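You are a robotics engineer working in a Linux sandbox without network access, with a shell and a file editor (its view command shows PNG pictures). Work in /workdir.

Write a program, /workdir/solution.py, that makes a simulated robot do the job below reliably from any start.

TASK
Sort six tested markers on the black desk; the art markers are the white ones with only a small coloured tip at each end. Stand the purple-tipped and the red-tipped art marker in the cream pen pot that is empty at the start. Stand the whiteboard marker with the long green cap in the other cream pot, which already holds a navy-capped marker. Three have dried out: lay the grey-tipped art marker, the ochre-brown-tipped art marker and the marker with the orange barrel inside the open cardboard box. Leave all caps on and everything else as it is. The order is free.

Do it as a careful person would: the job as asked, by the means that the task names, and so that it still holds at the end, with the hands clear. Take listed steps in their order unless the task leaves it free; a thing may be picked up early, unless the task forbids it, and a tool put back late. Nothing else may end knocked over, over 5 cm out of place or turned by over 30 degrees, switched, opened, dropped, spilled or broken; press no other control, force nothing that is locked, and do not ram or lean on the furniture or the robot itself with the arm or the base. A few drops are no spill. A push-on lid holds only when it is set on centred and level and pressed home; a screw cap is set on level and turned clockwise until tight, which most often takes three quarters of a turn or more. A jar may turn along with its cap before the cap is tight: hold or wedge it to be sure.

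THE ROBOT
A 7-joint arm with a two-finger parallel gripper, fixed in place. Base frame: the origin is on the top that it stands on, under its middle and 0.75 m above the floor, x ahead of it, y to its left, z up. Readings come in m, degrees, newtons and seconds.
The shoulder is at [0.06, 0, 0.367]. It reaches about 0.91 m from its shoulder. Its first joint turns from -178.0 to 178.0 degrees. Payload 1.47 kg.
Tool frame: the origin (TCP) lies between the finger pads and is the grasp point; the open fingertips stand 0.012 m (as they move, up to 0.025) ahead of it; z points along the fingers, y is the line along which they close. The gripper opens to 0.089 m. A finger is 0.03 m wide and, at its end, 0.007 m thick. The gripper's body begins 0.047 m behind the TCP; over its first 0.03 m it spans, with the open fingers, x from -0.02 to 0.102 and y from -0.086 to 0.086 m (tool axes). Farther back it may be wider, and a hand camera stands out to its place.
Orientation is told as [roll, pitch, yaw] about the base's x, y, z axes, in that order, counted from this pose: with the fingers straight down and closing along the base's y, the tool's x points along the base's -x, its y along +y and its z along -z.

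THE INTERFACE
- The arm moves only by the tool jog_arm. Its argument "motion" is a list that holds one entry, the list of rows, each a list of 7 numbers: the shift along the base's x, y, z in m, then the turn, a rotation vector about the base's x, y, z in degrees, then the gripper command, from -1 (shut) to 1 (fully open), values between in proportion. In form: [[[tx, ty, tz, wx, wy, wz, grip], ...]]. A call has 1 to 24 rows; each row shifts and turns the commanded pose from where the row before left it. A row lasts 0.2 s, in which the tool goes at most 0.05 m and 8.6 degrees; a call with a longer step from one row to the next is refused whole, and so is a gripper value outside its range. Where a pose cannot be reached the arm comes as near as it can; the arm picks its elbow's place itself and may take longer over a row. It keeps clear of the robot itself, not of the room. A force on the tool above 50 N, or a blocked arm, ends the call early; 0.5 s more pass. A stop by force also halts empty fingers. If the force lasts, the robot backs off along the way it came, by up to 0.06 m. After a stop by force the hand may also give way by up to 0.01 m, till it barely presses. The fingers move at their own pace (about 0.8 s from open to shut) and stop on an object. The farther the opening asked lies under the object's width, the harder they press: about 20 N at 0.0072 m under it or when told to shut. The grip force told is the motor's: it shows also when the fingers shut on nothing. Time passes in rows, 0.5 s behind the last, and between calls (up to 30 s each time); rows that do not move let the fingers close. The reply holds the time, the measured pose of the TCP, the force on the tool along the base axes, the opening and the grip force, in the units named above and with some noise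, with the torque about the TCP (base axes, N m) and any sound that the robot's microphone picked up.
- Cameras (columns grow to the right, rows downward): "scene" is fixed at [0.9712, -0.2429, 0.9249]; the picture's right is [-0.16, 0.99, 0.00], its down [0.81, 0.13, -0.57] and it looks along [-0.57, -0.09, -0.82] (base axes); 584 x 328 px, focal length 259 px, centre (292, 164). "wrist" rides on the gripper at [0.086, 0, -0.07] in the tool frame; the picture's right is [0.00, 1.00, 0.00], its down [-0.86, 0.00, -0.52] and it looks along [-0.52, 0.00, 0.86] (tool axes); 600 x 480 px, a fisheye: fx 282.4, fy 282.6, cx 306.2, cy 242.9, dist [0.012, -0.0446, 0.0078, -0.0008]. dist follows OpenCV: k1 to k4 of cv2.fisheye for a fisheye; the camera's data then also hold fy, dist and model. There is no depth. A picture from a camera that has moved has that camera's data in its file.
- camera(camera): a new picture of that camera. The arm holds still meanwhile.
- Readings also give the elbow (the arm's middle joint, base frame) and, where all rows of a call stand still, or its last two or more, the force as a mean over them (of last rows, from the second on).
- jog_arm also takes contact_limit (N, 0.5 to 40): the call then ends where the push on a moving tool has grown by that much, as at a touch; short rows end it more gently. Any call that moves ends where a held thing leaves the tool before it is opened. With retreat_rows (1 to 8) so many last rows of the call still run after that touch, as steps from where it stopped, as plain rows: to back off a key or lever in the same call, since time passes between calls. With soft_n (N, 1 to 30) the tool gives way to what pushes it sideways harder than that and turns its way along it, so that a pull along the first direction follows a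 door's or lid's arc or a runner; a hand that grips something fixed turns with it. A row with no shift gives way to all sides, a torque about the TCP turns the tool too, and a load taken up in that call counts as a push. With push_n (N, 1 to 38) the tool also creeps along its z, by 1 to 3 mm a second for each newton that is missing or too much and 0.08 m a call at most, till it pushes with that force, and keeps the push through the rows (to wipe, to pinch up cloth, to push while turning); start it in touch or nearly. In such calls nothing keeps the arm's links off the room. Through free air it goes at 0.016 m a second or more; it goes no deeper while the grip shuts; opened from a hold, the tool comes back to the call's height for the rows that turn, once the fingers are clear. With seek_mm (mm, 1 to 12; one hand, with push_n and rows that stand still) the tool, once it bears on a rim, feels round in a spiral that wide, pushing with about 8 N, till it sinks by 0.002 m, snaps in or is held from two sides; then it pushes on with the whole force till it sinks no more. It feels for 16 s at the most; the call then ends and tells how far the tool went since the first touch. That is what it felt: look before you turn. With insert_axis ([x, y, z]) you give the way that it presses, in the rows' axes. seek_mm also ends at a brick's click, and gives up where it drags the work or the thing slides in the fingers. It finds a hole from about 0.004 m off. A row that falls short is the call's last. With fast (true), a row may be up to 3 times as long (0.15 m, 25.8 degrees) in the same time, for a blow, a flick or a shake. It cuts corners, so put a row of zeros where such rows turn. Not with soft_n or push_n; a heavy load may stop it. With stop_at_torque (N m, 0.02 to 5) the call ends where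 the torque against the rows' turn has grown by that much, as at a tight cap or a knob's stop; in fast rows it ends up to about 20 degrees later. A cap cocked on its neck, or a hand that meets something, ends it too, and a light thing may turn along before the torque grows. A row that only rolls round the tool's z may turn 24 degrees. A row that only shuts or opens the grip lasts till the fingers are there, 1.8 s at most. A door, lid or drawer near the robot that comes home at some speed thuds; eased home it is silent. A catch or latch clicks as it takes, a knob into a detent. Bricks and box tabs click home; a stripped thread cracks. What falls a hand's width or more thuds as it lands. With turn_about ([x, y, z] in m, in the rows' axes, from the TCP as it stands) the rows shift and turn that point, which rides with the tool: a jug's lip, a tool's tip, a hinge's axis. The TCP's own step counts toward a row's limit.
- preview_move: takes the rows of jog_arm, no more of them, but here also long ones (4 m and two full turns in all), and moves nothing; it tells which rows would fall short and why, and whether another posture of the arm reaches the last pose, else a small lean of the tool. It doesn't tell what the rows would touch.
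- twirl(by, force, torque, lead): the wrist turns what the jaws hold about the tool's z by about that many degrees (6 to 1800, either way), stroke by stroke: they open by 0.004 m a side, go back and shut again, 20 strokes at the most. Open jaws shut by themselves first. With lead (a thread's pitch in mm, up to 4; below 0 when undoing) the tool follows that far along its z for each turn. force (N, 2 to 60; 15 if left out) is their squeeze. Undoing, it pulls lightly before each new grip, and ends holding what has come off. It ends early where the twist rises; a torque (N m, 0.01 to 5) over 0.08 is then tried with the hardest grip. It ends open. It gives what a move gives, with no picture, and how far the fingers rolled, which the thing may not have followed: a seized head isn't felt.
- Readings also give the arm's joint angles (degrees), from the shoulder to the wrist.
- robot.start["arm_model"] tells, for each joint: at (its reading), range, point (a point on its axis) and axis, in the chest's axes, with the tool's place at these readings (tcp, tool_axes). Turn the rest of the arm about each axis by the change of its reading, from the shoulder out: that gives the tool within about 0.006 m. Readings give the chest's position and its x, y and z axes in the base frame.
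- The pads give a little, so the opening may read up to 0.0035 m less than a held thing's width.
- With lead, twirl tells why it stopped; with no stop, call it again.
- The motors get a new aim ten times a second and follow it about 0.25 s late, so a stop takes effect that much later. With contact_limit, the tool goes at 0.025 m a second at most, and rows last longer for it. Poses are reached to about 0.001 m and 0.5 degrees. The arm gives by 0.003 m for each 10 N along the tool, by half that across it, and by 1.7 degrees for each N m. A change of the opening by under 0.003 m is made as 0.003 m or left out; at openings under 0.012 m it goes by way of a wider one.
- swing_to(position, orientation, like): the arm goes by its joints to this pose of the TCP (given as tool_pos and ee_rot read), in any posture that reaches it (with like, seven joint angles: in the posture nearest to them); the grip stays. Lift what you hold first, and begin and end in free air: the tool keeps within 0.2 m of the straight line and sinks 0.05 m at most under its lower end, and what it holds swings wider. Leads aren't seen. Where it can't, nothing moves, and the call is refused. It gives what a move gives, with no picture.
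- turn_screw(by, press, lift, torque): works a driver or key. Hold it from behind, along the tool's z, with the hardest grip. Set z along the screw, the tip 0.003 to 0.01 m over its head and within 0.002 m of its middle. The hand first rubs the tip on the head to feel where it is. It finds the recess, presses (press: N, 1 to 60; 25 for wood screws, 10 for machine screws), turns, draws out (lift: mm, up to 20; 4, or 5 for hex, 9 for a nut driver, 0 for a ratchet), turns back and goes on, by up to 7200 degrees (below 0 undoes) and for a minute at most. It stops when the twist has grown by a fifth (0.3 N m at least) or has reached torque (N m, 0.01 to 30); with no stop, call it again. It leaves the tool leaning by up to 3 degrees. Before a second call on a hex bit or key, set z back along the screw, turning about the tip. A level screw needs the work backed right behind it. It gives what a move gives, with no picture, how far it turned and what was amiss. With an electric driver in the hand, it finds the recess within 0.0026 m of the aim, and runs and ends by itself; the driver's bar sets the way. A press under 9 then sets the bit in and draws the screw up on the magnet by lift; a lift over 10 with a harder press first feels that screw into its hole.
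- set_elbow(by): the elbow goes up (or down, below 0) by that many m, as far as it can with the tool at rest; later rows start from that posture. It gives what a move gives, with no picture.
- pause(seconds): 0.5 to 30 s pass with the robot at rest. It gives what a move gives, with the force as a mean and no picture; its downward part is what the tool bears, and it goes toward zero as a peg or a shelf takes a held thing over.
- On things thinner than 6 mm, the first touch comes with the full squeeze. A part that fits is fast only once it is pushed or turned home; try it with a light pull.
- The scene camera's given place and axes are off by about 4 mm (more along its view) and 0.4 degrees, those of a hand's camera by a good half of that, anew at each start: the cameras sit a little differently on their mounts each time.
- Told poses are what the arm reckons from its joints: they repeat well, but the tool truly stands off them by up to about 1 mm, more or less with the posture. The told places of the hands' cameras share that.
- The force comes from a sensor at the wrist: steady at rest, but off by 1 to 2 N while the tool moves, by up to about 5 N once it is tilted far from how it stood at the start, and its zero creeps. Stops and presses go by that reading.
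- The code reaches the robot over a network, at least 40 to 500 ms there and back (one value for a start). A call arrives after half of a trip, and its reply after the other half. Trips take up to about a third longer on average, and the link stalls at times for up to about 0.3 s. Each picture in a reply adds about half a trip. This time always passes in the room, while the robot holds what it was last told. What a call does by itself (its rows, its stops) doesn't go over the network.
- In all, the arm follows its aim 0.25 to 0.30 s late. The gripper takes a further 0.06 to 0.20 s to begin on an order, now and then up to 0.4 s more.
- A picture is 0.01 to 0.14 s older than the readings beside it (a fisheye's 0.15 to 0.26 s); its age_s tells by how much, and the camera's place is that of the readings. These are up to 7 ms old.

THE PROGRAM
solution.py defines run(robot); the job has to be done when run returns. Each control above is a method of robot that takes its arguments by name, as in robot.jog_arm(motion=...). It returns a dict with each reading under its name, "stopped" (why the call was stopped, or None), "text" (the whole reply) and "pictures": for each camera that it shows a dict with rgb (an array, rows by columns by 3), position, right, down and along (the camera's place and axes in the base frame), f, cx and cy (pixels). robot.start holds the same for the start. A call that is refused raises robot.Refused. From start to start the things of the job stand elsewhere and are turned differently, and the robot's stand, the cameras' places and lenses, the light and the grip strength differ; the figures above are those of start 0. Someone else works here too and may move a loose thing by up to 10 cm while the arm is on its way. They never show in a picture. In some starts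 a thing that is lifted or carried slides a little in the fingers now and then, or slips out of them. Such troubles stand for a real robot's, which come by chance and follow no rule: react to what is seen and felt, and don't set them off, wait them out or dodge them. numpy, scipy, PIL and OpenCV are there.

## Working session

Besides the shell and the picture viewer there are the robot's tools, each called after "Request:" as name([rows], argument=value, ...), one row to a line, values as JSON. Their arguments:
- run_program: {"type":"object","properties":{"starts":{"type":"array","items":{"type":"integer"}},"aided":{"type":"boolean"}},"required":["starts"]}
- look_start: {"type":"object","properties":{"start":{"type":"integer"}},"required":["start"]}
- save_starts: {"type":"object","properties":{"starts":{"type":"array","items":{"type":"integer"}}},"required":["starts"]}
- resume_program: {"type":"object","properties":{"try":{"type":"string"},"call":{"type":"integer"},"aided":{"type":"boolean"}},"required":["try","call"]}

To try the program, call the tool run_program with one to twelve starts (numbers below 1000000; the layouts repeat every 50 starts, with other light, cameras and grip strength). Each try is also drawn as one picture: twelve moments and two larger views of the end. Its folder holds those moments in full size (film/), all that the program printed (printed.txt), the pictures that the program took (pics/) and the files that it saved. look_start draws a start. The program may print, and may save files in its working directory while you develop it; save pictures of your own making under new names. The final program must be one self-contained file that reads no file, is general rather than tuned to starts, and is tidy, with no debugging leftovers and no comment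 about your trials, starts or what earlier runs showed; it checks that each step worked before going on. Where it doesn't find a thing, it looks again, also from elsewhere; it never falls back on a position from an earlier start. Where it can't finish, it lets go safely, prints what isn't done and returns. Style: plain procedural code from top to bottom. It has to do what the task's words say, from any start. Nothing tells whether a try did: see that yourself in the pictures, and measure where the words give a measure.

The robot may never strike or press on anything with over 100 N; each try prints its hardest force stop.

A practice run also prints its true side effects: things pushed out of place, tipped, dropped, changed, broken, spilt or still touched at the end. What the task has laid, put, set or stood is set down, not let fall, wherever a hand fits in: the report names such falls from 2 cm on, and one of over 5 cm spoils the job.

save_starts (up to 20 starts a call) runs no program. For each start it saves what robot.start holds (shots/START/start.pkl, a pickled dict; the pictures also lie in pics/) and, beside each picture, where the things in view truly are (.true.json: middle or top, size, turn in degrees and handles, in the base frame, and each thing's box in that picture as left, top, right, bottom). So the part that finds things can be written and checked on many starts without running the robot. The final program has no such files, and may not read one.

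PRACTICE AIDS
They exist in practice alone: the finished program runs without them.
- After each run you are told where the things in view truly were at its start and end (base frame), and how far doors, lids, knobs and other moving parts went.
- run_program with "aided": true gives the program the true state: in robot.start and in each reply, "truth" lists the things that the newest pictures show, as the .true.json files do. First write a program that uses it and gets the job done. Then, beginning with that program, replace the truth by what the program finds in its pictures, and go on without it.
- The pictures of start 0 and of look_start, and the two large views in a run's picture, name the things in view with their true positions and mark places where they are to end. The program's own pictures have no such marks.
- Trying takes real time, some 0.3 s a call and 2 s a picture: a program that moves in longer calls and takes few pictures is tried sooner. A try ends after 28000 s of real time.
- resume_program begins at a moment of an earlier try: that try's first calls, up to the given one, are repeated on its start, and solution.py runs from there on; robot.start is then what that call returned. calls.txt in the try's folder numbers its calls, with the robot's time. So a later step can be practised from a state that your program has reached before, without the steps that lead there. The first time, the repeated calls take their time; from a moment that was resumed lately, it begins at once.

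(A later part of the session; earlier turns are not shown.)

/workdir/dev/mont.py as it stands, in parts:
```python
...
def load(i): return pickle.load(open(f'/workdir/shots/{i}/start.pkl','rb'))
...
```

View /workdir/view/m1.png

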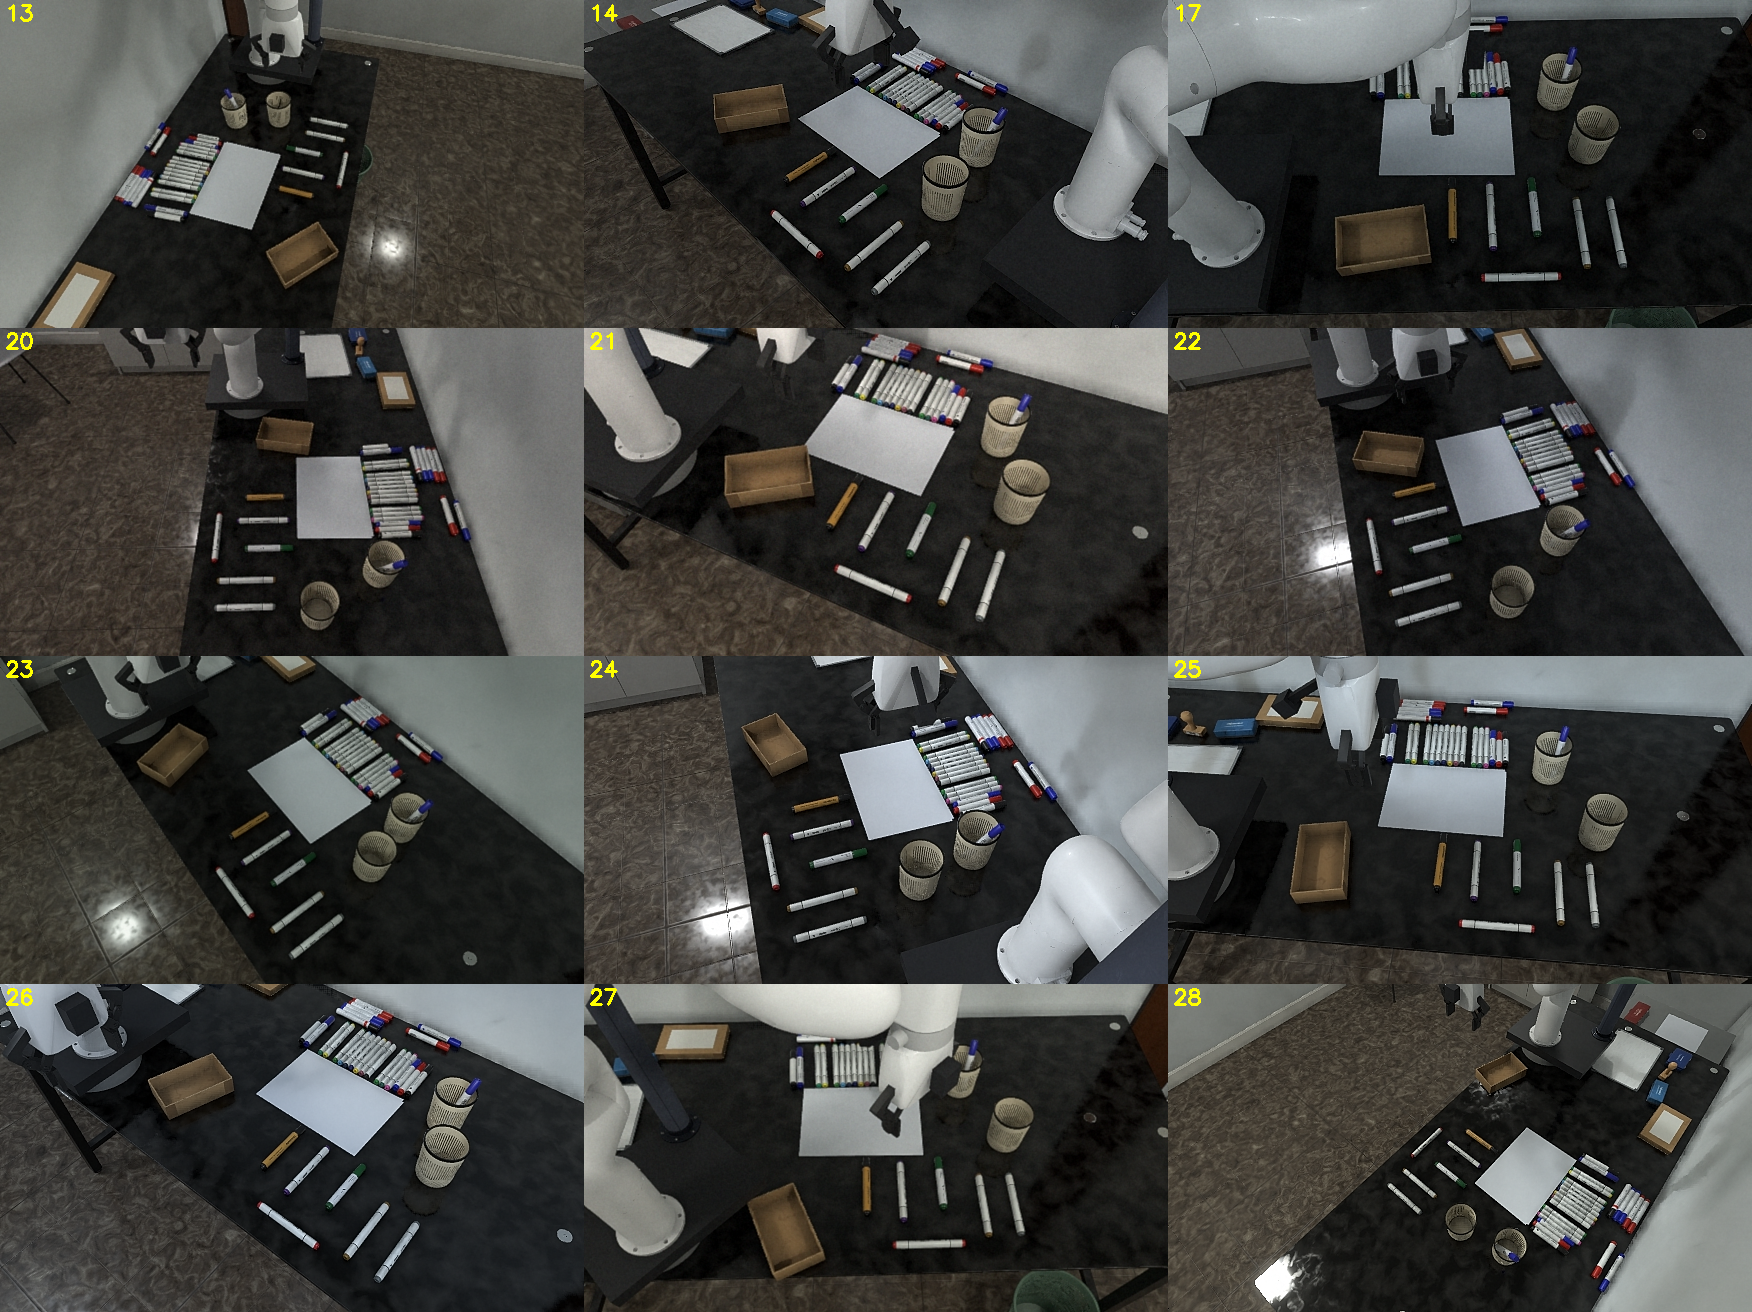

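```bash
cd /workdir; python3 - <<'E'
import json,pickle,numpy as np
names=set()
for i in range(0,40):
    s=pickle.load(open(f'/workdir/shots/{i}/start.pkl','rb'))
    t={}
    for c in('scene','wrist'):
        for x in json.load(open(f'/workdir/shots/{i}/pics/000_{c}.true.json'))['things']: t[x['name']]=x; names.add((x['name'],str(x.get('size'))))
    if i<20: continue
    print(i,s['tool_pos'],'; '.join(f"{n[:5]} {x.get('centre',x.get('top'))[:3 if n[0]=='c' else 2]} {x['yaw']:.0f}" for n,x in sorted(t.items()) if n[:4] in('fron','back','card','grey')))
for n in sorted(names): print(n)
E
grep -o '{"name": "cardboard box[^}]*}' shots/{2,6,7,17}/pics/*.true.json
```

```text
20 [0.3782, -0.1018, 0.43] back  [0.707, 0.378] 20; cardb [0.219, 0.137, 0.003] -101; front [0.808, 0.21] -178; grey- [0.79, 0.03] 0
21 [0.4111, 0.0739, 0.3346] back  [0.707, 0.378] 20; cardb [0.289, 0.067, 0.023] 35; front [0.784, 0.215] -152; grey- [0.79, 0.03] 0
22 [0.4431, 0.1336, 0.329] back  [0.707, 0.378] 20; cardb [0.328, 0.032, 0.023] -116; front [0.812, 0.209] -105; grey- [0.79, 0.03] 0
23 [0.4032, 0.0292, 0.3611] back  [0.807, 0.378] 20; cardb [0.238, 0.028, 0.023] -70; front [0.838, 0.24] 64; grey- [0.89, 0.03] 0
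24 [0.4357, 0.1215, 0.3557] back  [0.343, -0.028] -160; cardb [0.82, 0.341, 0.003] 17; front [0.307, 0.114] -180; grey- [0.26, 0.32] 180
25 [0.4761, 0.005, 0.4048] back  [0.807, 0.378] 20; cardb [0.304, 0.053, 0.023] -79; front [0.912, 0.182] 24; grey- [0.89, 0.03] 0
26 [0.4306, -0.1846, 0.3845] back  [0.807, 0.378] 20; cardb [0.272, 0.08, 0.003] -109; front [0.857, 0.237] -161; grey- [0.89, 0.03] 0
27 [0.3763, 0.379, 0.394] back  [0.233, 0.767] 65; cardb [0.222, 0.184, 0.003] 159; front [0.418, 0.709] 163; grey- [0.538, 0.58] 45
28 [0.4521, -0.0987, 0.3684] back  [0.807, 0.378] 20; cardb [0.267, -0.052, 0.023] -17; front [0.842, 0.23] 7; grey- [0.89, 0.03] 0
29 [0.4107, -0.2137, 0.3398] back  [0.807, 0.378] 20; cardb [0.251, 0.073, 0.003] -59; front [0.898, 0.198] 122; grey- [0.89, 0.03] 0
30 [0.3626, 0.3918, 0.3838] back  [0.707, 0.378] 20; cardb [0.277, -0.032, 0.003] -72; front [0.8, 0.211] -57; grey- [0.79, 0.03] 0
31 [0.466, 0.0628, 0.3448] back  [0.707, 0.378] 20; cardb [0.295, 0.046, 0.023] -170; front [0.8, 0.23] -40; grey- [0.79, 0.03] 0
32 [0.3692, -0.1225, 0.3875] back  [0.767, -0.233] -25; cardb [0.164, -0.167, 0.023] 8; front [0.711, -0.419] -87; grey- [0.58, -0.537] -45
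33 [0.4132, -0.0271, 0.4318] back  [0.707, 0.378] 20; cardb [0.318, 0.02, 0.023] -166; front [0.803, 0.172] -4; grey- [0.79, 0.03] 0
34 [0.4566, -0.0782, 0.3958] back  [0.707, 0.378] 20; cardb [0.329, 0.003, 0.023] 136; front [0.788, 0.239] -2; grey- [0.79, 0.03] 0
35 [0.3532, 0.4006, 0.4232] back  [0.707, 0.378] 20; cardb [0.293, 0.081, 0.003] 25; front [0.787, 0.179] 78; grey- [0.79, 0.03] 0
36 [0.448, -0.1174, 0.3648] back  [0.342, -0.078] -160; cardb [0.842, 0.225, 0.003] 58; front [0.282, 0.119] 80; grey- [0.26, 0.27] 180
37 [0.4314, 0.0961, 0.3659] back  [0.707, 0.378] 20; cardb [0.327, -0.002, 0.023] -87; front [0.812, 0.225] -102; grey- [0.79, 0.03] 0
38 [0.18, -0.3077, 0.4123] back  [0.767, -0.233] -25; cardb [0.135, -0.19, 0.023] 52; front [0.683, -0.418] 107; grey- [0.58, -0.537] -45
39 [0.3692, -0.007, 0.4086] back  [0.342, -0.078] -160; cardb [0.812, 0.33, 0.003] 178; front [0.292, 0.068] 159; grey- [0.26, 0.27] 180
('back pen pot', '[0.091, 0.091, 0.113]')
('black-capped Inkwold pocket-clip whiteboard marker', '[0.016, 0.016, 0.116]')
('black-capped Inkwold whiteboard marker', '[0.017, 0.017, 0.117]')
('blue-capped Inkwold pocket-clip whiteboard marker', '[0.016, 0.016, 0.116]')
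('brown-tipped art marker', '[0.015, 0.014, 0.134]')
('cardboard box', '[0.166, 0.096]')
('cardboard box', '[0.175, 0.105, 0.045]')
('chisel end cap', '[0.015, 0.014, 0.031]')
('fine end cap', '[0.015, 0.014, 0.031]')
('front pen pot', '[0.091, 0.091, 0.113]')
('green-capped Fernsteep whiteboard marker', '[0.016, 0.016, 0.122]')
('green-tipped art marker', '[0.015, 0.014, 0.134]')
('grey-tipped art marker', '[0.015, 0.014, 0.134]')
('marker cap', '[0.016, 0.016, 0.034]')
('marker cap', '[0.016, 0.016, 0.03]')
('marker cap', '[0.017, 0.017, 0.036]')
('marker cap', '[0.017, 0.017, 0.04]')
('navy-capped Dolmiska whiteboard marker', '[0.017, 0.017, 0.124]')
('navy-capped Dolmiska whiteboard marker', '[0.017, 0.017, 0.131]')
('orange permanent marker', '[0.016, 0.016, 0.141]')
('paper sheet', 'None')
('pink-tipped art marker', '[0.015, 0.014, 0.134]')
('purple-tipped art marker', '[0.015, 0.014, 0.134]')
('red-capped Inkwold pocket-clip whiteboard marker', '[0.016, 0.016, 0.116]')
('red-tipped art marker', '[0.015, 0.014, 0.134]')
('spare paper sheet', 'None')
('teal-tipped art marker', '[0.015, 0.014, 0.134]')
('yellow-tipped art marker', '[0.015, 0.014, 0.134]')
shots/2/pics/000_scene.true.json:{"name": "cardboard box", "top": [0.283, 0.102, 0.003], "size": [0.166, 0.096], "yaw": 137.0}
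shots/2/pics/000_scene.true.json:{"name": "cardboard box", "centre": [0.283, 0.102, 0.023], "size": [0.175, 0.105, 0.045], "yaw": 137.0, "tilt": 0, "foot_top_z": [0.0, 0.045], "box": [154, 129, 213, 198]}
shots/2/pics/000_wrist.true.json:{"name": "cardboard box", "top": [0.283, 0.102, 0.003], "size": [0.166, 0.096], "yaw": 137.0}
shots/2/pics/000_wrist.true.json:{"name": "cardboard box", "centre": [0.283, 0.102, 0.023], "size": [0.175, 0.105, 0.045], "yaw": 137.0, "tilt": 0, "foot_top_z": [0.0, 0.045], "box": [249, 25, 385, 146]}
shots/6/pics/000_scene.true.json:{"name": "cardboard box", "top": [0.292, 0.12, 0.003], "size": [0.166, 0.096], "yaw": 97.0}
shots/6/pics/000_scene.true.json:{"name": "cardboard box", "centre": [0.292, 0.12, 0.023], "size": [0.175, 0.105, 0.045], "yaw": 97.0, "tilt": 0, "foot_top_z": [0.0, 0.045], "box": [173, 96, 248, 144]}
shots/6/pics/000_wrist.true.json:{"name": "cardboard box", "top": [0.292, 0.12, 0.003], "size": [0.166, 0.096], "yaw": 97.0}
shots/6/pics/000_wrist.true.json:{"name": "cardboard box", "centre": [0.292, 0.12, 0.023], "size": [0.175, 0.105, 0.045], "yaw": 97.0, "tilt": 0, "foot_top_z": [0.0, 0.045], "box": [301, -18, 472, 95]}
shots/7/pics/000_scene.true.json:{"name": "cardboard box", "top": [0.241, 0.074, 0.003], "size": [0.166, 0.096], "yaw": -158.0}
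shots/7/pics/000_scene.true.json:{"name": "cardboard box", "centre": [0.241, 0.074, 0.023], "size": [0.175, 0.105, 0.045], "yaw": -158.0, "tilt": 0, "foot_top_z": [0.0, 0.045], "box": [194, 130, 254, 174]}
shots/7/pics/000_wrist.true.json:{"name": "cardboard box", "top": [0.241, 0.074, 0.003], "size": [0.166, 0.096], "yaw": -158.0}
shots/7/pics/000_wrist.true.json:{"name": "cardboard box", "centre": [0.241, 0.074, 0.023], "size": [0.175, 0.105, 0.045], "yaw": -158.0, "tilt": 0, "foot_top_z": [0.0, 0.045], "box": [234, -13, 355, 104]}
shots/17/pics/000_scene.true.json:{"name": "cardboard box", "top": [0.324, 0.014, 0.003], "size": [0.166, 0.096], "yaw": 8.0}
shots/17/pics/000_scene.true.json:{"name": "cardboard box", "centre": [0.324, 0.014, 0.023], "size": [0.175, 0.105, 0.045], "yaw": 8.0, "tilt": 0, "foot_top_z": [0.0, 0.045], "box": [167, 205, 264, 276]}
shots/17/pics/000_wrist.true.json:{"name": "cardboard box", "top": [0.324, 0.014, 0.003], "size": [0.166, 0.096], "yaw": 8.0}
shots/17/pics/000_wrist.true.json:{"name": "cardboard box", "centre": [0.324, 0.014, 0.023], "size": [0.175, 0.105, 0.045], "yaw": 8.0, "tilt": 0, "foot_top_z": [0.0, 0.045], "box": [163, -8, 295, 137]}
```

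```bash
cd /workdir; python3 - <<'E'
import json,pickle,numpy as np
for i in range(0,40):
    s=pickle.load(open(f'/workdir/shots/{i}/start.pkl','rb'))
    t={}
    for c in('scene','wrist'):
        for x in json.load(open(f'/workdir/shots/{i}/pics/000_{c}.true.json'))['things']: t[x['name']]=x
    m=s['arm_model']
    sh=np.array(s['chest position'])+m['point'][0]
    d=lambda n: np.linalg.norm(np.array(t[n].get('centre',t[n].get('top'))[:2])-sh[:2]) if n in t else 0
    w=s['pictures']['wrist']
    print(i,sh,s['joint angles'],'grey %.3f front %.3f back %.3f box %.3f'%(d('grey-tipped art marker'),d('front pen pot'),d('back pen pot'),d('cardboard box')), w['f'],w['cx'],w['cy'],w['dist'][0],s['gripper_width'])
E
```

```text
0 [6.01e-02 1.00e-04 3.67e-01] [-87.3, 6.5, -1.1, 92.1, 0.1, 81.5, 91.6] grey 0.748 front 0.780 back 0.744 box 0.218 282.4 306.2 242.9 0.012 0.0888
1 [0.06  0.    0.367] [47.0, 3.2, 7.1, 99.9, -0.4, 76.8, -125.9] grey 0.731 front 0.784 back 0.749 box 0.228 282.4 306.2 242.9 0.012 0.0888
2 [ 6.00e-02 -1.00e-04  3.67e-01] [85.5, -48.3, -44.8, 123.5, -31.9, 94.3, -130.5] grey 0.831 front 0.837 back 0.837 box 0.245 282.4 306.2 242.9 0.012 0.0889
3 [0.0599 0.     0.3667] [42.2, 3.0, 7.3, 106.0, -0.3, 71.0, -130.4] grey 0.831 front 0.871 back 0.837 box 0.187 282.4 306.2 242.9 0.012 0.0888
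4 [0.0602 0.     0.3669] [49.7, -17.3, -10.4, 121.0, -3.2, 76.0, -139.5] grey 0.830 front 0.819 back 0.837 box 0.170 282.4 306.2 242.9 0.012 0.089
5 [0.0599 0.     0.3671] [-47.6, -14.5, 5.7, 121.5, 1.5, 72.9, 137.5] grey 0.731 front 0.751 back 0.749 box 0.260 282.4 306.2 242.9 0.012 0.0888
6 [5.990e-02 1.000e-04 3.669e-01] [59.2, -20.0, -49.9, 129.8, -16.9, 64.5, -161.5] grey 0.831 front 0.881 back 0.837 box 0.261 282.4 306.2 242.9 0.012 0.0889
7 [0.06   0.     0.3669] [85.5, -44.4, -48.6, 120.7, -31.7, 91.9, -134.7] grey 0.731 front 0.791 back 0.749 box 0.196 282.4 306.2 242.9 0.012 0.0889
8 [0.06  0.    0.367] [37.6, -12.3, 3.5, 113.6, 0.7, 78.7, -139.2] grey 0.831 front 0.849 back 0.837 box 0.227 282.4 306.2 242.9 0.012 0.0888
9 [5.99e-02 1.00e-04 3.67e-01] [-82.4, -50.1, 45.6, 125.0, 33.3, 94.1, 133.6] grey 0.831 front 0.824 back 0.837 box 0.207 282.4 306.2 242.9 0.012 0.0887
10 [0.0599 0.     0.367 ] [44.1, -8.2, 10.8, 120.8, 1.6, 67.3, -125.9] grey 0.731 front 0.789 back 0.749 box 0.261 282.4 306.2 242.9 0.012 0.0888
11 [6.010e-02 1.000e-04 3.671e-01] [48.3, -22.3, 5.5, 134.3, 2.3, 68.0, -127.5] grey 0.336 front 0.242 back 0.293 box 0.804 282.4 306.2 242.9 0.012 0.0889
12 [ 6.000e-02 -2.000e-04  3.669e-01] [102.1, -24.7, -67.4, 119.2, -23.9, 72.3, -135.6] grey 0.731 front 0.709 back 0.749 box 0.255 282.4 306.2 242.9 0.012 0.0888
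13 [0.0599 0.     0.367 ] [65.7, -18.1, -33.4, 127.1, -10.6, 68.5, -142.5] grey 0.377 front 0.266 back 0.284 box 0.810 282.4 306.2 242.9 0.012 0.0888
14 [ 5.99e-02 -1.00e-04  3.67e-01] [50.5, -10.4, -19.0, 126.6, -3.8, 63.2, -146.5] grey 0.336 front 0.264 back 0.293 box 0.810 282.4 306.2 242.9 0.012 0.0888
15 [0.06   0.     0.3669] [26.1, 0.6, 6.4, 104.8, -0.1, 74.6, -147.5] grey 0.831 front 0.809 back 0.837 box 0.170 282.4 306.2 242.9 0.012 0.0887
16 [5.980e-02 1.000e-04 3.668e-01] [50.7, -2.4, 6.0, 110.9, 0.3, 71.4, -123.4] grey 0.831 front 0.866 back 0.837 box 0.217 282.4 306.2 242.9 0.012 0.0888
17 [0.0599 0.     0.3671] [93.9, -39.8, -64.5, 125.2, -36.3, 77.4, -135.2] grey 0.731 front 0.737 back 0.749 box 0.264 282.4 306.2 242.9 0.012 0.0887
18 [6.000e-02 1.000e-04 3.671e-01] [37.3, -11.8, 3.2, 122.3, 0.6, 69.5, -139.9] grey 0.831 front 0.835 back 0.837 box 0.178 282.4 306.2 242.9 0.012 0.0887
19 [6.000e-02 1.000e-04 3.671e-01] [52.6, 3.2, 7.6, 105.0, -0.5, 71.8, -119.6] grey 0.831 front 0.835 back 0.837 box 0.254 282.4 306.2 242.9 0.012 0.0888
20 [ 6.000e-02 -1.000e-04  3.672e-01] [-91.6, -51.6, 46.3, 123.8, 34.8, 96.0, 125.6] grey 0.731 front 0.777 back 0.749 box 0.210 282.4 306.2 242.9 0.012 0.0888
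21 [6.000e-02 2.000e-04 3.671e-01] [71.6, -36.5, -50.2, 135.7, -28.7, 71.9, -142.8] grey 0.731 front 0.755 back 0.749 box 0.239 282.4 306.2 242.9 0.012 0.0887
22 [6.010e-02 2.000e-04 3.669e-01] [95.4, -34.3, -65.0, 127.5, -32.6, 71.7, -133.8] grey 0.731 front 0.780 back 0.749 box 0.270 282.4 306.2 242.9 0.012 0.0888
23 [6.02e-02 3.00e-04 3.67e-01] [78.2, -52.5, -53.2, 132.8, -39.6, 86.3, -137.8] grey 0.830 front 0.814 back 0.837 box 0.180 282.4 306.2 242.9 0.012 0.0889
24 [ 6.01e-02 -1.00e-04  3.67e-01] [92.8, -38.0, -60.5, 126.0, -33.3, 77.5, -133.3] grey 0.377 front 0.272 back 0.284 box 0.833 282.4 306.2 242.9 0.012 0.0888
25 [ 5.990e-02 -1.000e-04  3.669e-01] [85.1, -40.3, -62.9, 114.8, -35.2, 87.0, -148.9] grey 0.831 front 0.871 back 0.837 box 0.250 282.4 306.2 242.9 0.012 0.0888
26 [0.06   0.     0.3669] [-52.7, -13.6, 23.7, 120.5, 5.6, 72.1, 148.6] grey 0.831 front 0.831 back 0.837 box 0.227 282.4 306.2 242.9 0.012 0.0889
27 [ 5.990e-02 -1.000e-04  3.668e-01] [43.1, 2.8, 7.2, 102.6, -0.3, 74.6, -129.5] grey 0.752 front 0.794 back 0.786 box 0.245 282.4 306.2 242.9 0.012 0.089
28 [0.06   0.     0.3669] [-99.6, -47.5, 63.6, 121.5, 41.4, 85.7, 130.4] grey 0.831 front 0.815 back 0.837 box 0.213 282.4 306.2 242.9 0.012 0.0887
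29 [ 6.010e-02 -1.000e-04  3.669e-01] [-45.3, -12.0, 13.0, 127.3, 3.0, 64.5, 146.2] grey 0.830 front 0.861 back 0.837 box 0.204 282.4 306.2 242.9 0.012 0.0887
30 [6.010e-02 1.000e-04 3.671e-01] [45.3, 3.3, 7.2, 103.7, -0.4, 73.0, -127.4] grey 0.731 front 0.769 back 0.749 box 0.219 282.4 306.2 242.9 0.012 0.0888
31 [0.0599 0.     0.3668] [88.9, -37.7, -65.8, 124.3, -35.1, 76.1, -142.1] grey 0.731 front 0.775 back 0.749 box 0.240 282.4 306.2 242.9 0.012 0.0888
32 [0.0598 0.     0.3671] [-29.2, -28.8, 6.1, 133.8, 3.1, 74.9, 155.3] grey 0.748 front 0.774 back 0.745 box 0.197 282.4 306.2 242.9 0.012 0.0888
33 [ 6.00e-02 -1.00e-04  3.67e-01] [73.1, -49.6, -49.8, 120.3, -35.7, 95.6, -148.3] grey 0.731 front 0.763 back 0.749 box 0.259 282.4 306.2 242.9 0.012 0.0888
34 [ 6.02e-02 -1.00e-04  3.67e-01] [-97.4, -47.2, 61.4, 117.6, 40.1, 89.8, 133.6] grey 0.730 front 0.766 back 0.749 box 0.269 282.4 306.2 242.9 0.012 0.0888
35 [6.01e-02 2.00e-04 3.67e-01] [46.9, 3.3, 7.1, 97.2, -0.4, 79.4, -125.9] grey 0.731 front 0.749 back 0.749 box 0.247 282.4 306.2 242.9 0.012 0.0888
36 [ 6.010e-02 -1.000e-04  3.672e-01] [-102.0, -46.9, 64.1, 121.8, 41.1, 84.9, 128.0] grey 0.336 front 0.252 back 0.292 box 0.814 282.4 306.2 242.9 0.012 0.0888
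37 [ 6.01e-02 -1.00e-04  3.67e-01] [88.9, -41.5, -57.9, 126.4, -34.7, 80.7, -134.7] grey 0.731 front 0.785 back 0.749 box 0.267 282.4 306.2 242.9 0.012 0.0887
38 [5.990e-02 2.000e-04 3.671e-01] [-75.4, -29.2, 5.2, 130.1, 2.6, 79.1, 108.6] grey 0.748 front 0.750 back 0.745 box 0.204 282.4 306.2 242.9 0.012 0.0888
39 [ 6.020e-02 -1.000e-04  3.669e-01] [74.3, -60.3, -45.1, 130.1, -38.4, 98.6, -138.9] grey 0.336 front 0.242 back 0.292 box 0.821 282.4 306.2 242.9 0.012 0.0888
```

```bash
cd /workdir; cat > dev/kin0.py <<'E'
import pickle,numpy as np
from scipy.spatial.transform import Rotation as Rot
def load(i): return pickle.load(open(f'/workdir/shots/{i}/start.pkl','rb'))
def fk(m,q):
    R=np.eye(3);p=np.zeros(3);pts=[];axs=[]
    for i in range(7):
        a=np.array(m['axis'][i]);a/=np.linalg.norm(a);c=np.array(m['point'][i])
        pts.append(R@c+p);axs.append(R@a)
        Ri=Rot.from_rotvec(a*np.radians(q[i]-m['at'][i])).as_matrix()
        p=p+R@(c-Ri@c);R=R@Ri
    return R@np.array(m['tcp'])+p,R@np.array(m['tool_axes']).T,np.array(pts),np.array(axs)
if __name__=='__main__':
    np.set_printoptions(precision=4,suppress=True)
    for i in (0,3):
        m=load(i)['arm_model']
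        print(m['range'])
        for x in fk(m,np.zeros(7)): print(x)
    for j4 in (-3,0,5,10,15,20,23,25,30,40,60,120,150,170,181):
        p,R,pts,_=fk(m,[0,0,0,j4,0,0,0]);print(j4,np.linalg.norm(pts[4]-pts[1]))
E
python3 dev/kin0.py
```

```text
[[-175.0, 175.0], [-116.0, 118.0], [-175.0, 175.0], [-3.0, 181.0], [-175.0, 175.0], [-95.0, 178.0], [-175.0, 175.0]]
[-0.0411 -0.0001  0.8823]
[[-1.     -0.      0.0001]
 [ 0.     -1.     -0.0001]
 [ 0.0001 -0.0001  1.    ]]
[[ 0.06    0.      0.    ]
 [ 0.06    0.      0.    ]
 [ 0.06    0.      0.2931]
 [ 0.1125  0.      0.293 ]
 [ 0.035  -0.      0.6355]
 [ 0.035  -0.      0.6355]
 [-0.0411 -0.      0.7325]]
[[ 0.      0.      1.    ]
 [ 0.      1.      0.    ]
 [ 0.0001 -0.      1.    ]
 [-0.      1.      0.    ]
 [ 0.      0.      1.    ]
 [ 0.0001  1.      0.    ]
 [ 0.0001 -0.0001  1.    ]]
[[-175.0, 175.0], [-116.0, 118.0], [-175.0, 175.0], [-3.0, 181.0], [-175.0, 175.0], [-95.0, 178.0], [-175.0, 175.0]]
[-0.0409  0.0001  0.8824]
[[-1.     -0.      0.0002]
 [ 0.     -1.      0.    ]
 [ 0.0002  0.      1.    ]]
[[ 0.06    0.      0.    ]
 [ 0.06    0.      0.    ]
 [ 0.06    0.      0.293 ]
 [ 0.1125 -0.      0.293 ]
 [ 0.035   0.      0.6355]
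 [ 0.035   0.      0.6355]
 [-0.041   0.0001  0.7326]]
[[ 0.      0.      1.    ]
 [-0.0001  1.      0.    ]
 [ 0.0001  0.      1.    ]
 [-0.0001  1.     -0.    ]
 [ 0.0002  0.      1.    ]
 [-0.      1.     -0.    ]
 [ 0.0002  0.      1.    ]]
-3 0.6324564807151201
0 0.6360214011872498
5 0.6410003107429764
10 0.6447677504826291
15 0.6473163968757519
20 0.6486412976062224
23 0.6488476703364701
25 0.648739878863245
30 0.647611949155431
40 0.6416877006498467
60 0.6153764267456229
120 0.4313900043819233
150 0.29295762059059627
170 0.19077632180949225
181 0.1339813268462678
```

```bash
cd /workdir; cat > dev/xlib.py <<'E'
import numpy as np, pickle, time, os
from scipy.spatial.transform import Rotation as Rot
R0=np.diag([-1.,1,-1])
def pose(r): return np.array(r['tool_pos']),Rot.from_euler('xyz',r['ee_rot'],degrees=True).as_matrix()@R0
def rpy(R): return Rot.from_matrix(R@R0).as_euler('xyz',degrees=True).tolist()
def rv(v): return Rot.from_rotvec(v,degrees=True).as_matrix()
def fk(m,q):
    R=np.eye(3);p=np.array([0,0,0.367]);pts=[];axs=[]
    for i in range(7):
        a=np.array(m['axis'][i]);a/=np.linalg.norm(a);c=np.array(m['point'][i])
        pts.append(R@c+p);axs.append(R@a)
        Ri=Rot.from_rotvec(a*np.radians(q[i]-m['at'][i])).as_matrix()
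        p=p+R@(c-Ri@c);R=R@Ri
    return R@np.array(m['tcp'])+p,R@np.array(m['tool_axes']).T,np.array(pts),np.array(axs)
S={}
def init(robot):
    S['r']=robot.start;S['robot']=robot;S['g']=1.0;S['log']=[]
def note(r,tag=''):
    S['r']=r
    print(tag,r['clock'],r['tool_pos'],r['ee_rot'],r['joint angles'],'F',r['wrist_force'],'w',r['gripper_width'],r['stopped'],list(r.get('pictures',{})))
    return r
def line(p,R,g=None,step=0.04,**kw):
    if g is not None:S['g']=g
    p0,Ra=pose(S['r']);d=np.array(p)-p0;w=Rot.from_matrix(R@Ra.T).as_rotvec(degrees=True)
    n=max(1,int(np.ceil(max(np.linalg.norm(d)/step,np.linalg.norm(w)/8))))
    rows=[[*map(float,d/n),*map(float,w/n),S['g']]]*n
    for k in range(0,n,24):
        r=note(S['robot'].jog_arm(motion=[rows[k:k+24]],**kw),'line')
    return r
def swing(p,R,like=None):
    try:
        kw={} if like is None else dict(like=[float(x) for x in like])
        return note(S['robot'].swing_to(position=[float(x) for x in p],orientation=rpy(R),**kw),'swing')
    except S['robot'].Refused as e: print('refused',e)
def snap(c,tag=''):
    r=S['robot'].camera(camera=c);S['log'].append((tag,c,r));return r
def dump(): pickle.dump(S['log'],open('log.pkl','wb'))
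def tool(yaw,tilt=0,roll=0):
    """camera side toward yaw; tilt>0 points the fingers toward the camera side"""
    return rv([0,0,yaw])@rv([0,-tilt,0])@rv([roll,0,0])@np.diag([1.,-1,-1])
def opening(w): return 2*w/0.089-1
E
cat > dev/x1.py <<'E'
def run(robot):
    init(robot);print(os.getcwd())
    t0=time.process_time();a=np.random.rand(500,500);a@a;print('cpu',time.process_time()-t0)
    r=swing([0.55,0.05,0.3],tool(0,20),[0,0,0,90,0,70,0]);print(r['text'])
    print(snap('wrist','over')['text']);snap('scene','over')
    r=line([0.68,0.05,0.2],tool(0,30));print(r['text']);print(list(r))
    snap('wrist','over2')
    line([0.7,0.05,0.08],tool(0,30));snap('wrist','close')
    line([0.55,0.03,0.08],tool(0,30));snap('wrist','close2')
    line([0.75,0.28,0.26],tool(20,45));snap('wrist','pots')
    line([0.82,0.3,0.22],tool(20,60),g=opening(0.015));snap('wrist','pots2')
    line([0.45,0.45,0.25],tool(20,20),g=opening(0.04));snap('wrist','row')
    line([0.35,0.1,0.2],tool(20,0));snap('wrist','box')
    c=robot.start['pictures']['scene'];C=c['position'];print(C)
    P=C+0.40*c['along']+0.02*c['down']
    for k,(yaw,g) in enumerate([(0,1),(20,opening(0.015)),(-70,opening(0.015)),(-70,1),(110,opening(0.015)),(110,opening(0.04))]):
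        Z=c['right'];Y=c['along'];X=np.cross(Y,Z);R=np.array([X,Y,Z]).T@rv([0,0,[0,0,90,90,-90,180][k]])
        if k==0: line([0.5,-0.1,0.45],tool(0,40))
        if swing(P+0.10*Z,R):
            line(P+0.1*Z,R,g=g);robot.pause(seconds=1);snap('scene','hand%d'%k)
    dump()
E
cat dev/xlib.py dev/x1.py > solution.py
```

```text
(no output)
```

Request:
run_program(starts=[2], aided=true)

```text
start 2: the program ran to its end; ended at 53 s after 42 calls; force stops 0; side effects: none; picture: runs/004_start2/film.png
truly, at the start (base frame, m): purple-tipped art marker middle [0.64, 0.07, 0.007], turned 0.0 degrees; front pen pot middle [0.86, 0.247, 0.057], turned 159.0 degrees; green-capped Fernsteep whiteboard marker middle [0.73, 0.082, 0.008], turned 0.0 degrees; back pen pot middle [0.807, 0.378, 0.057], turned 20.0 degrees; brown-tipped art marker middle [0.82, 0.03, 0.007], turned 0.0 degrees; cardboard box top [0.283, 0.102, 0.003], turned 137.0 degrees; orange permanent marker middle [0.56, 0.082, 0.008], turned 0.0 degrees; grey-tipped art marker middle [0.89, 0.03, 0.007], turned 0.0 degrees; red-tipped art marker middle [0.69, -0.06, 0.007], turned 90.0 degrees; cardboard box middle [0.283, 0.102, 0.023], turned 137.0 degrees
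truly, at the end (base frame, m): front pen pot middle [0.86, 0.247, 0.057], turned 159.0 degrees; green-capped Fernsteep whiteboard marker middle [0.73, 0.082, 0.008], turned 0.0 degrees; back pen pot middle [0.807, 0.378, 0.057], turned 20.0 degrees; brown-tipped art marker middle [0.82, 0.03, 0.007], turned 0.0 degrees; grey-tipped art marker middle [0.89, 0.03, 0.007], turned 0.0 degrees; red-tipped art marker middle [0.69, -0.06, 0.007], turned 90.0 degrees
 0.4] w 0.0889 None []
line 8.5 [0.5486, 0.0301, 0.0801] [0.1, 29.9, 179.9] [12.7, 31.2, -8.8, 144.4, -2.7, -25.1, 9.3] F [0.0, 0.1, 0.0] w 0.0889 None []
line 11.2 [0.7506, 0.2801, 0.26] [0.3, 44.8, -160.3] [26.6, 37.5, -5.2, 97.3, -0.9, 0.6, 5.1] F [0.1, 0.1, 0.2] w 0.0889 None []
line 12.5 [0.82, 0.2997, 0.2216] [-0.4, 60.1, -160.0] [23.8, 57.9, -3.6, 79.5, -1.0, -17.5, 4.6] F [0.3, 0.3, 0.6] w 0.0156 None []
line 15.4 [0.4494, 0.4499, 0.2483] [0.2, 20.3, -159.8] [82.3, 21.4, -32.8, 113.4, 0.8, 31.2, 32.3] F [0.0, -0.1, 0.1] w 0.0396 None []
line 18.3 [0.3507, 0.1005, 0.2006] [-0.2, -0.1, -160.3] [62.5, -26.5, -46.6, 158.3, -27.5, 44.1, 19.8] F [-0.4, 0.3, -0.1] w 0.0396 None []
[ 0.8257 -0.4081  0.8422]
line 20.8 [0.5, -0.1003, 0.4495] [0.5, 39.6, -179.5] [39.7, -47.5, -45.9, 139.7, -44.0, 41.0, 17.2] F [0.2, -0.4, 0.4] w 0.0396 None []
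swing 24.2 [0.8218, -0.1515, 0.5189] [-90.1, -39.0, 113.8] [-52.2, 39.4, 50.2, 78.0, 86.6, 28.5, 9.2] F [0.5, 0.4, 0.1] w 0.0396 None []
line 25.6 [0.8211, -0.1505, 0.5195] [-90.1, -39.0, 113.8] [-52.2, 39.2, 50.3, 78.2, 86.9, 28.4, 9.0] F [0.3, 0.2, 0.2] w 0.0889 None []
swing 28.0 [0.8218, -0.1512, 0.5193] [-90.1, -39.0, 113.8] [-52.1, 39.3, 50.2, 78.0, 86.7, 28.5, 9.2] F [0.5, 0.6, -0.1] w 0.0889 None []
line 29.4 [0.8219, -0.1511, 0.5191] [-90.1, -39.0, 113.8] [-52.1, 39.3, 50.2, 78.0, 86.7, 28.5, 9.2] F [0.3, 0.7, -0.1] w 0.0152 None []
swing 33.6 [0.8217, -0.151, 0.5189] [90.0, -50.8, -65.9] [-27.0, 30.8, 9.5, 78.5, 105.2, 44.6, 101.7] F [0.3, 0.2, -0.2] w 0.0152 None []
line 34.5 [0.8216, -0.1507, 0.5189] [90.0, -50.9, -66.4] [-26.9, 30.6, 9.6, 78.8, 105.7, 44.0, 101.2] F [0.4, 0.4, -0.1] w 0.0152 None []
swing 36.9 [0.8216, -0.151, 0.5189] [90.0, -50.9, -66.4] [-26.9, 30.6, 9.6, 78.8, 105.7, 44.0, 101.2] F [0.2, 0.3, 0.0] w 0.0152 None []
line 38.3 [0.8217, -0.1512, 0.5194] [89.9, -50.9, -66.0] [-27.0, 30.8, 9.5, 78.5, 105.2, 44.4, 101.7] F [0.7, 1.1, -0.3] w 0.0889 None []
swing 44.2 [0.8217, -0.1511, 0.5196] [-89.7, 50.7, 114.1] [-22.2, 30.4, 2.6, 78.7, 107.5, 46.4, -77.3] F [0.6, 0.7, -0.1] w 0.0889 None []
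line 45.6 [0.8217, -0.151, 0.5183] [-90.4, 51.1, 113.5] [-22.3, 30.5, 2.8, 78.9, 108.3, 46.7, -78.5] F [0.1, 0.2, 0.1] w 0.0152 None []
swing 49.7 [0.8217, -0.1508, 0.5195] [89.8, 39.0, -66.4] [8.5, 36.3, -43.0, 80.7, 124.6, 61.5, -160.7] F [0.9, 0.8, 0.4] w 0.0152 None []
line 51.1 [0.8218, -0.1514, 0.5187] [89.8, 39.1, -66.4] [8.4, 36.3, -42.9, 80.8, 124.6, 61.5, -160.8] F [0.7, 0.4, 0.4] w 0.04 None []
```

```bash
cd /workdir; ls runs/004_start2 runs/004_start2/pics | head -70; head -c 3500 runs/004_start2/printed.txt; python3 - <<'E'
import pickle,cv2,numpy as np
L=pickle.load(open('/workdir/runs/004_start2/log.pkl','rb'))
w=[r['pictures'][c]['rgb'][:,:,::-1] for t,c,r in L if c=='wrist']
w=w[1:7]
cv2.imwrite('/workdir/view/a.png',np.vstack([np.hstack(w[:3]),np.hstack(w[3:6])]))
w=[cv2.resize(r['pictures'][c]['rgb'][60:290,100:460,::-1],None,fx=1.7,fy=1.7,interpolation=cv2.INTER_CUBIC) for t,c,r in L if t.startswith('hand')]
w=[(255*(x/255.)**0.6).astype(np.uint8) for x in w]
cv2.imwrite('/workdir/view/b.png',np.vstack([np.hstack(w[:3]),np.hstack(w[3:6])]))
E
```

```text
runs/004_start2:
calls.txt
film
film.png
log.pkl
pics
printed.txt
solution.py

runs/004_start2/pics:
000_scene.json
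000_scene.png
000_wrist.json
000_wrist.png
002_wrist.json
002_wrist.png
003_scene.json
003_scene.png
005_wrist.json
005_wrist.png
007_wrist.json
007_wrist.png
009_wrist.json
009_wrist.png
012_wrist.json
012_wrist.png
014_wrist.json
014_wrist.png
016_wrist.json
016_wrist.png
019_wrist.json
019_wrist.png
025_scene.json
025_scene.png
029_scene.json
029_scene.png
033_scene.json
033_scene.png
037_scene.json
037_scene.png
042_scene.json
042_scene.png
047_scene.json
047_scene.png
/workdir/runs/004_start2
cpu 0.005769178999999958
swing 3.7 [0.5497, 0.0501, 0.3003] [0.2, 20.0, -180.0] [10.9, -5.7, -4.5, 135.1, -5.4, 30.9, 10.6] F [0.2, 0.1, 0.0] w 0.0889 None []
clock: 3.7
tool_pos: [0.5497, 0.0501, 0.3003]
ee_rot: [0.2, 20.0, -180.0]
wrist_force: [0.2, 0.1, 0.0]
wrist_torque: [0.0, 0.03, -0.01]
gripper_width: 0.0889
finger_force: 0.0
joint angles: [10.9, -5.7, -4.5, 135.1, -5.4, 30.9, 10.6]
elbow: [0.0829, -0.0001, 0.664]
chest position: [0.0, -0.0001, 0.367]
chest axes: [[1.0, 0.0, 0.0], [0.0, 1.0, 0.0], [0.0, 0.0, 1.0]]
taken
line 5.5 [0.6813, 0.0502, 0.1997] [-0.4, 29.8, -179.8] [8.3, 25.3, -4.0, 119.1, -4.1, 6.0, 8.9] F [0.2, 0.0, 0.6] w 0.0889 None []
clock: 5.5
tool_pos: [0.6813, 0.0502, 0.1997]
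ee_rot: [-0.4, 29.8, -179.8]
wrist_force: [0.2, 0.0, 0.6]
wrist_torque: [0.01, 0.06, -0.01]
gripper_width: 0.0889
finger_force: 0.0
joint angles: [8.3, 25.3, -4.0, 119.1, -4.1, 6.0, 8.9]
elbow: [0.2309, 0.0211, 0.6101]
joints allow a turn about the tool's z of: [220.0, -230.0]
chest position: [0.0, -0.0001, 0.367]
chest axes: [[1.0, 0.0, 0.0], [0.0, 1.0, 0.0], [0.0, 0.0, 1.0]]
['stopped', 'text', 'clock', 'tool_pos', 'ee_rot', 'wrist_force', 'wrist_torque', 'gripper_width', 'finger_force', 'joint angles', 'elbow', "joints allow a turn about the tool's z of", 'chest position', 'chest axes', 'truth', 'pictures']
line 7.0 [0.7001, 0.05, 0.0802] [-0.1, 30.3, 179.9] [9.3, 45.0, -5.3, 111.5, -3.7, -6.5, 10.4] F [0.6, 0.2, 0.4] w 0.0889 None []
line 8.5 [0.5486, 0.0301, 0.0801] [0.1, 29.9, 179.9] [12.7, 31.2, -8.8, 144.4, -2.7, -25.1, 9.3] F [0.0, 0.1, 0.0] w 0.0889 None []
line 11.2 [0.7506, 0.2801, 0.26] [0.3, 44.8, -160.3] [26.6, 37.5, -5.2, 97.3, -0.9, 0.6, 5.1] F [0.1, 0.1, 0.2] w 0.0889 None []
line 12.5 [0.82, 0.2997, 0.2216] [-0.4, 60.1, -160.0] [23.8, 57.9, -3.6, 79.5, -1.0, -17.5, 4.6] F [0.3, 0.3, 0.6] w 0.0156 None []
line 15.4 [0.4494, 0.4499, 0.2483] [0.2, 20.3, -159.8] [82.3, 21.4, -32.8, 113.4, 0.8, 31.2, 32.3] F [0.0, -0.1, 0.1] w 0.0396 None []
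line 18.3 [0.3507, 0.1005, 0.2006] [-0.2, -0.1, -160.3] [62.5, -26.5, -46.6, 158.3, -27.5, 44.1, 19.8] F [-0.4, 0.3, -0.1] w 0.0396 None []
[ 0.8257 -0.4081  0.8422]
line 20.8 [0.5, -0.1003, 0.4495] [0.5, 39.6, -179.5] [39.7, -47.5, -45.9, 139.7, -44.0, 41.0, 17.2] F [0.2, -0.4, 0.4] w 0.0396 None []
swing 24.2 [0.8218, -0.1515, 0.5189] [-90.1, -39.0, 113.8] [-52.2, 39.4, 50.2, 78.0, 86.6, 28.5, 9.2] F [0.5, 0.4, 0.1] w 0.0396 None []
line 25.6 [0.8211, -0.1505, 0.5195] [-90.1, -39.0, 113.8] [-52.2, 39.2, 50.3, 78.2, 86.9, 28.4, 9.0] F [0.3, 0.2, 0.2] w 0.0889 None []
swing 28.0 [0.8218, -0.1512, 0.5193] [-90.1, -39.0, 113.8] [-52.1, 39.3, 50.2, 78.0, 86.7, 28.5, 9.2] F [0.5, 0.6, -0.1] w 0.0889 None []
line 29.4 [0.8219, -0.1511, 0.5191] [-90.1, -39.0, 113.8] [-52.1, 39.3, 50.2, 78.0, 86.7, 28.5, 9.2] F [0.3, 0.7, -0.1] w 0.0152 None []
swing 33.6 [0.8217, -0.151, 0.5189] [90.0, -50.8, -65.9] [-27.0, 30.8, 9.5, 78.5, 105.2, 44.6, 101.7] F [0.3, 0.2, -0.2] w 0.0152 None []
line 34.5 [0.8216, -0.1507, 0.5189] [90.0, -50.9, -66.4] [-26.9, 30.6, 9.6, 78.8, 105.7, 44.0, 101.2] F [0.4, 0.4, -0.1] w 0.0152 None []
swing 36.9 [0.8216, -0.151, 0.5189] [90.0, -50.9, -66.4] [-26.9, 30.6, 9.6, 78.8, 105.7, 44.0, 101.2] F [0.2, 0.3, 0.0] w 0.0152 None []
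line 38.3 [0.8217, -0.1512, 0.5194] [89.9, -50.9, -66.0] [-27.0, 30.8, 9.5, 78.5, 105.2, 44.4, 101.7] F [0.7, 1.1, -0.3] w 0.0889 None []
swing 44.2 [0.8217, -0.1511, 0.5196] [-89.7, 50.7, 114.1] [-22.2, 30.4, 2.6, 78.7, 107.5
```

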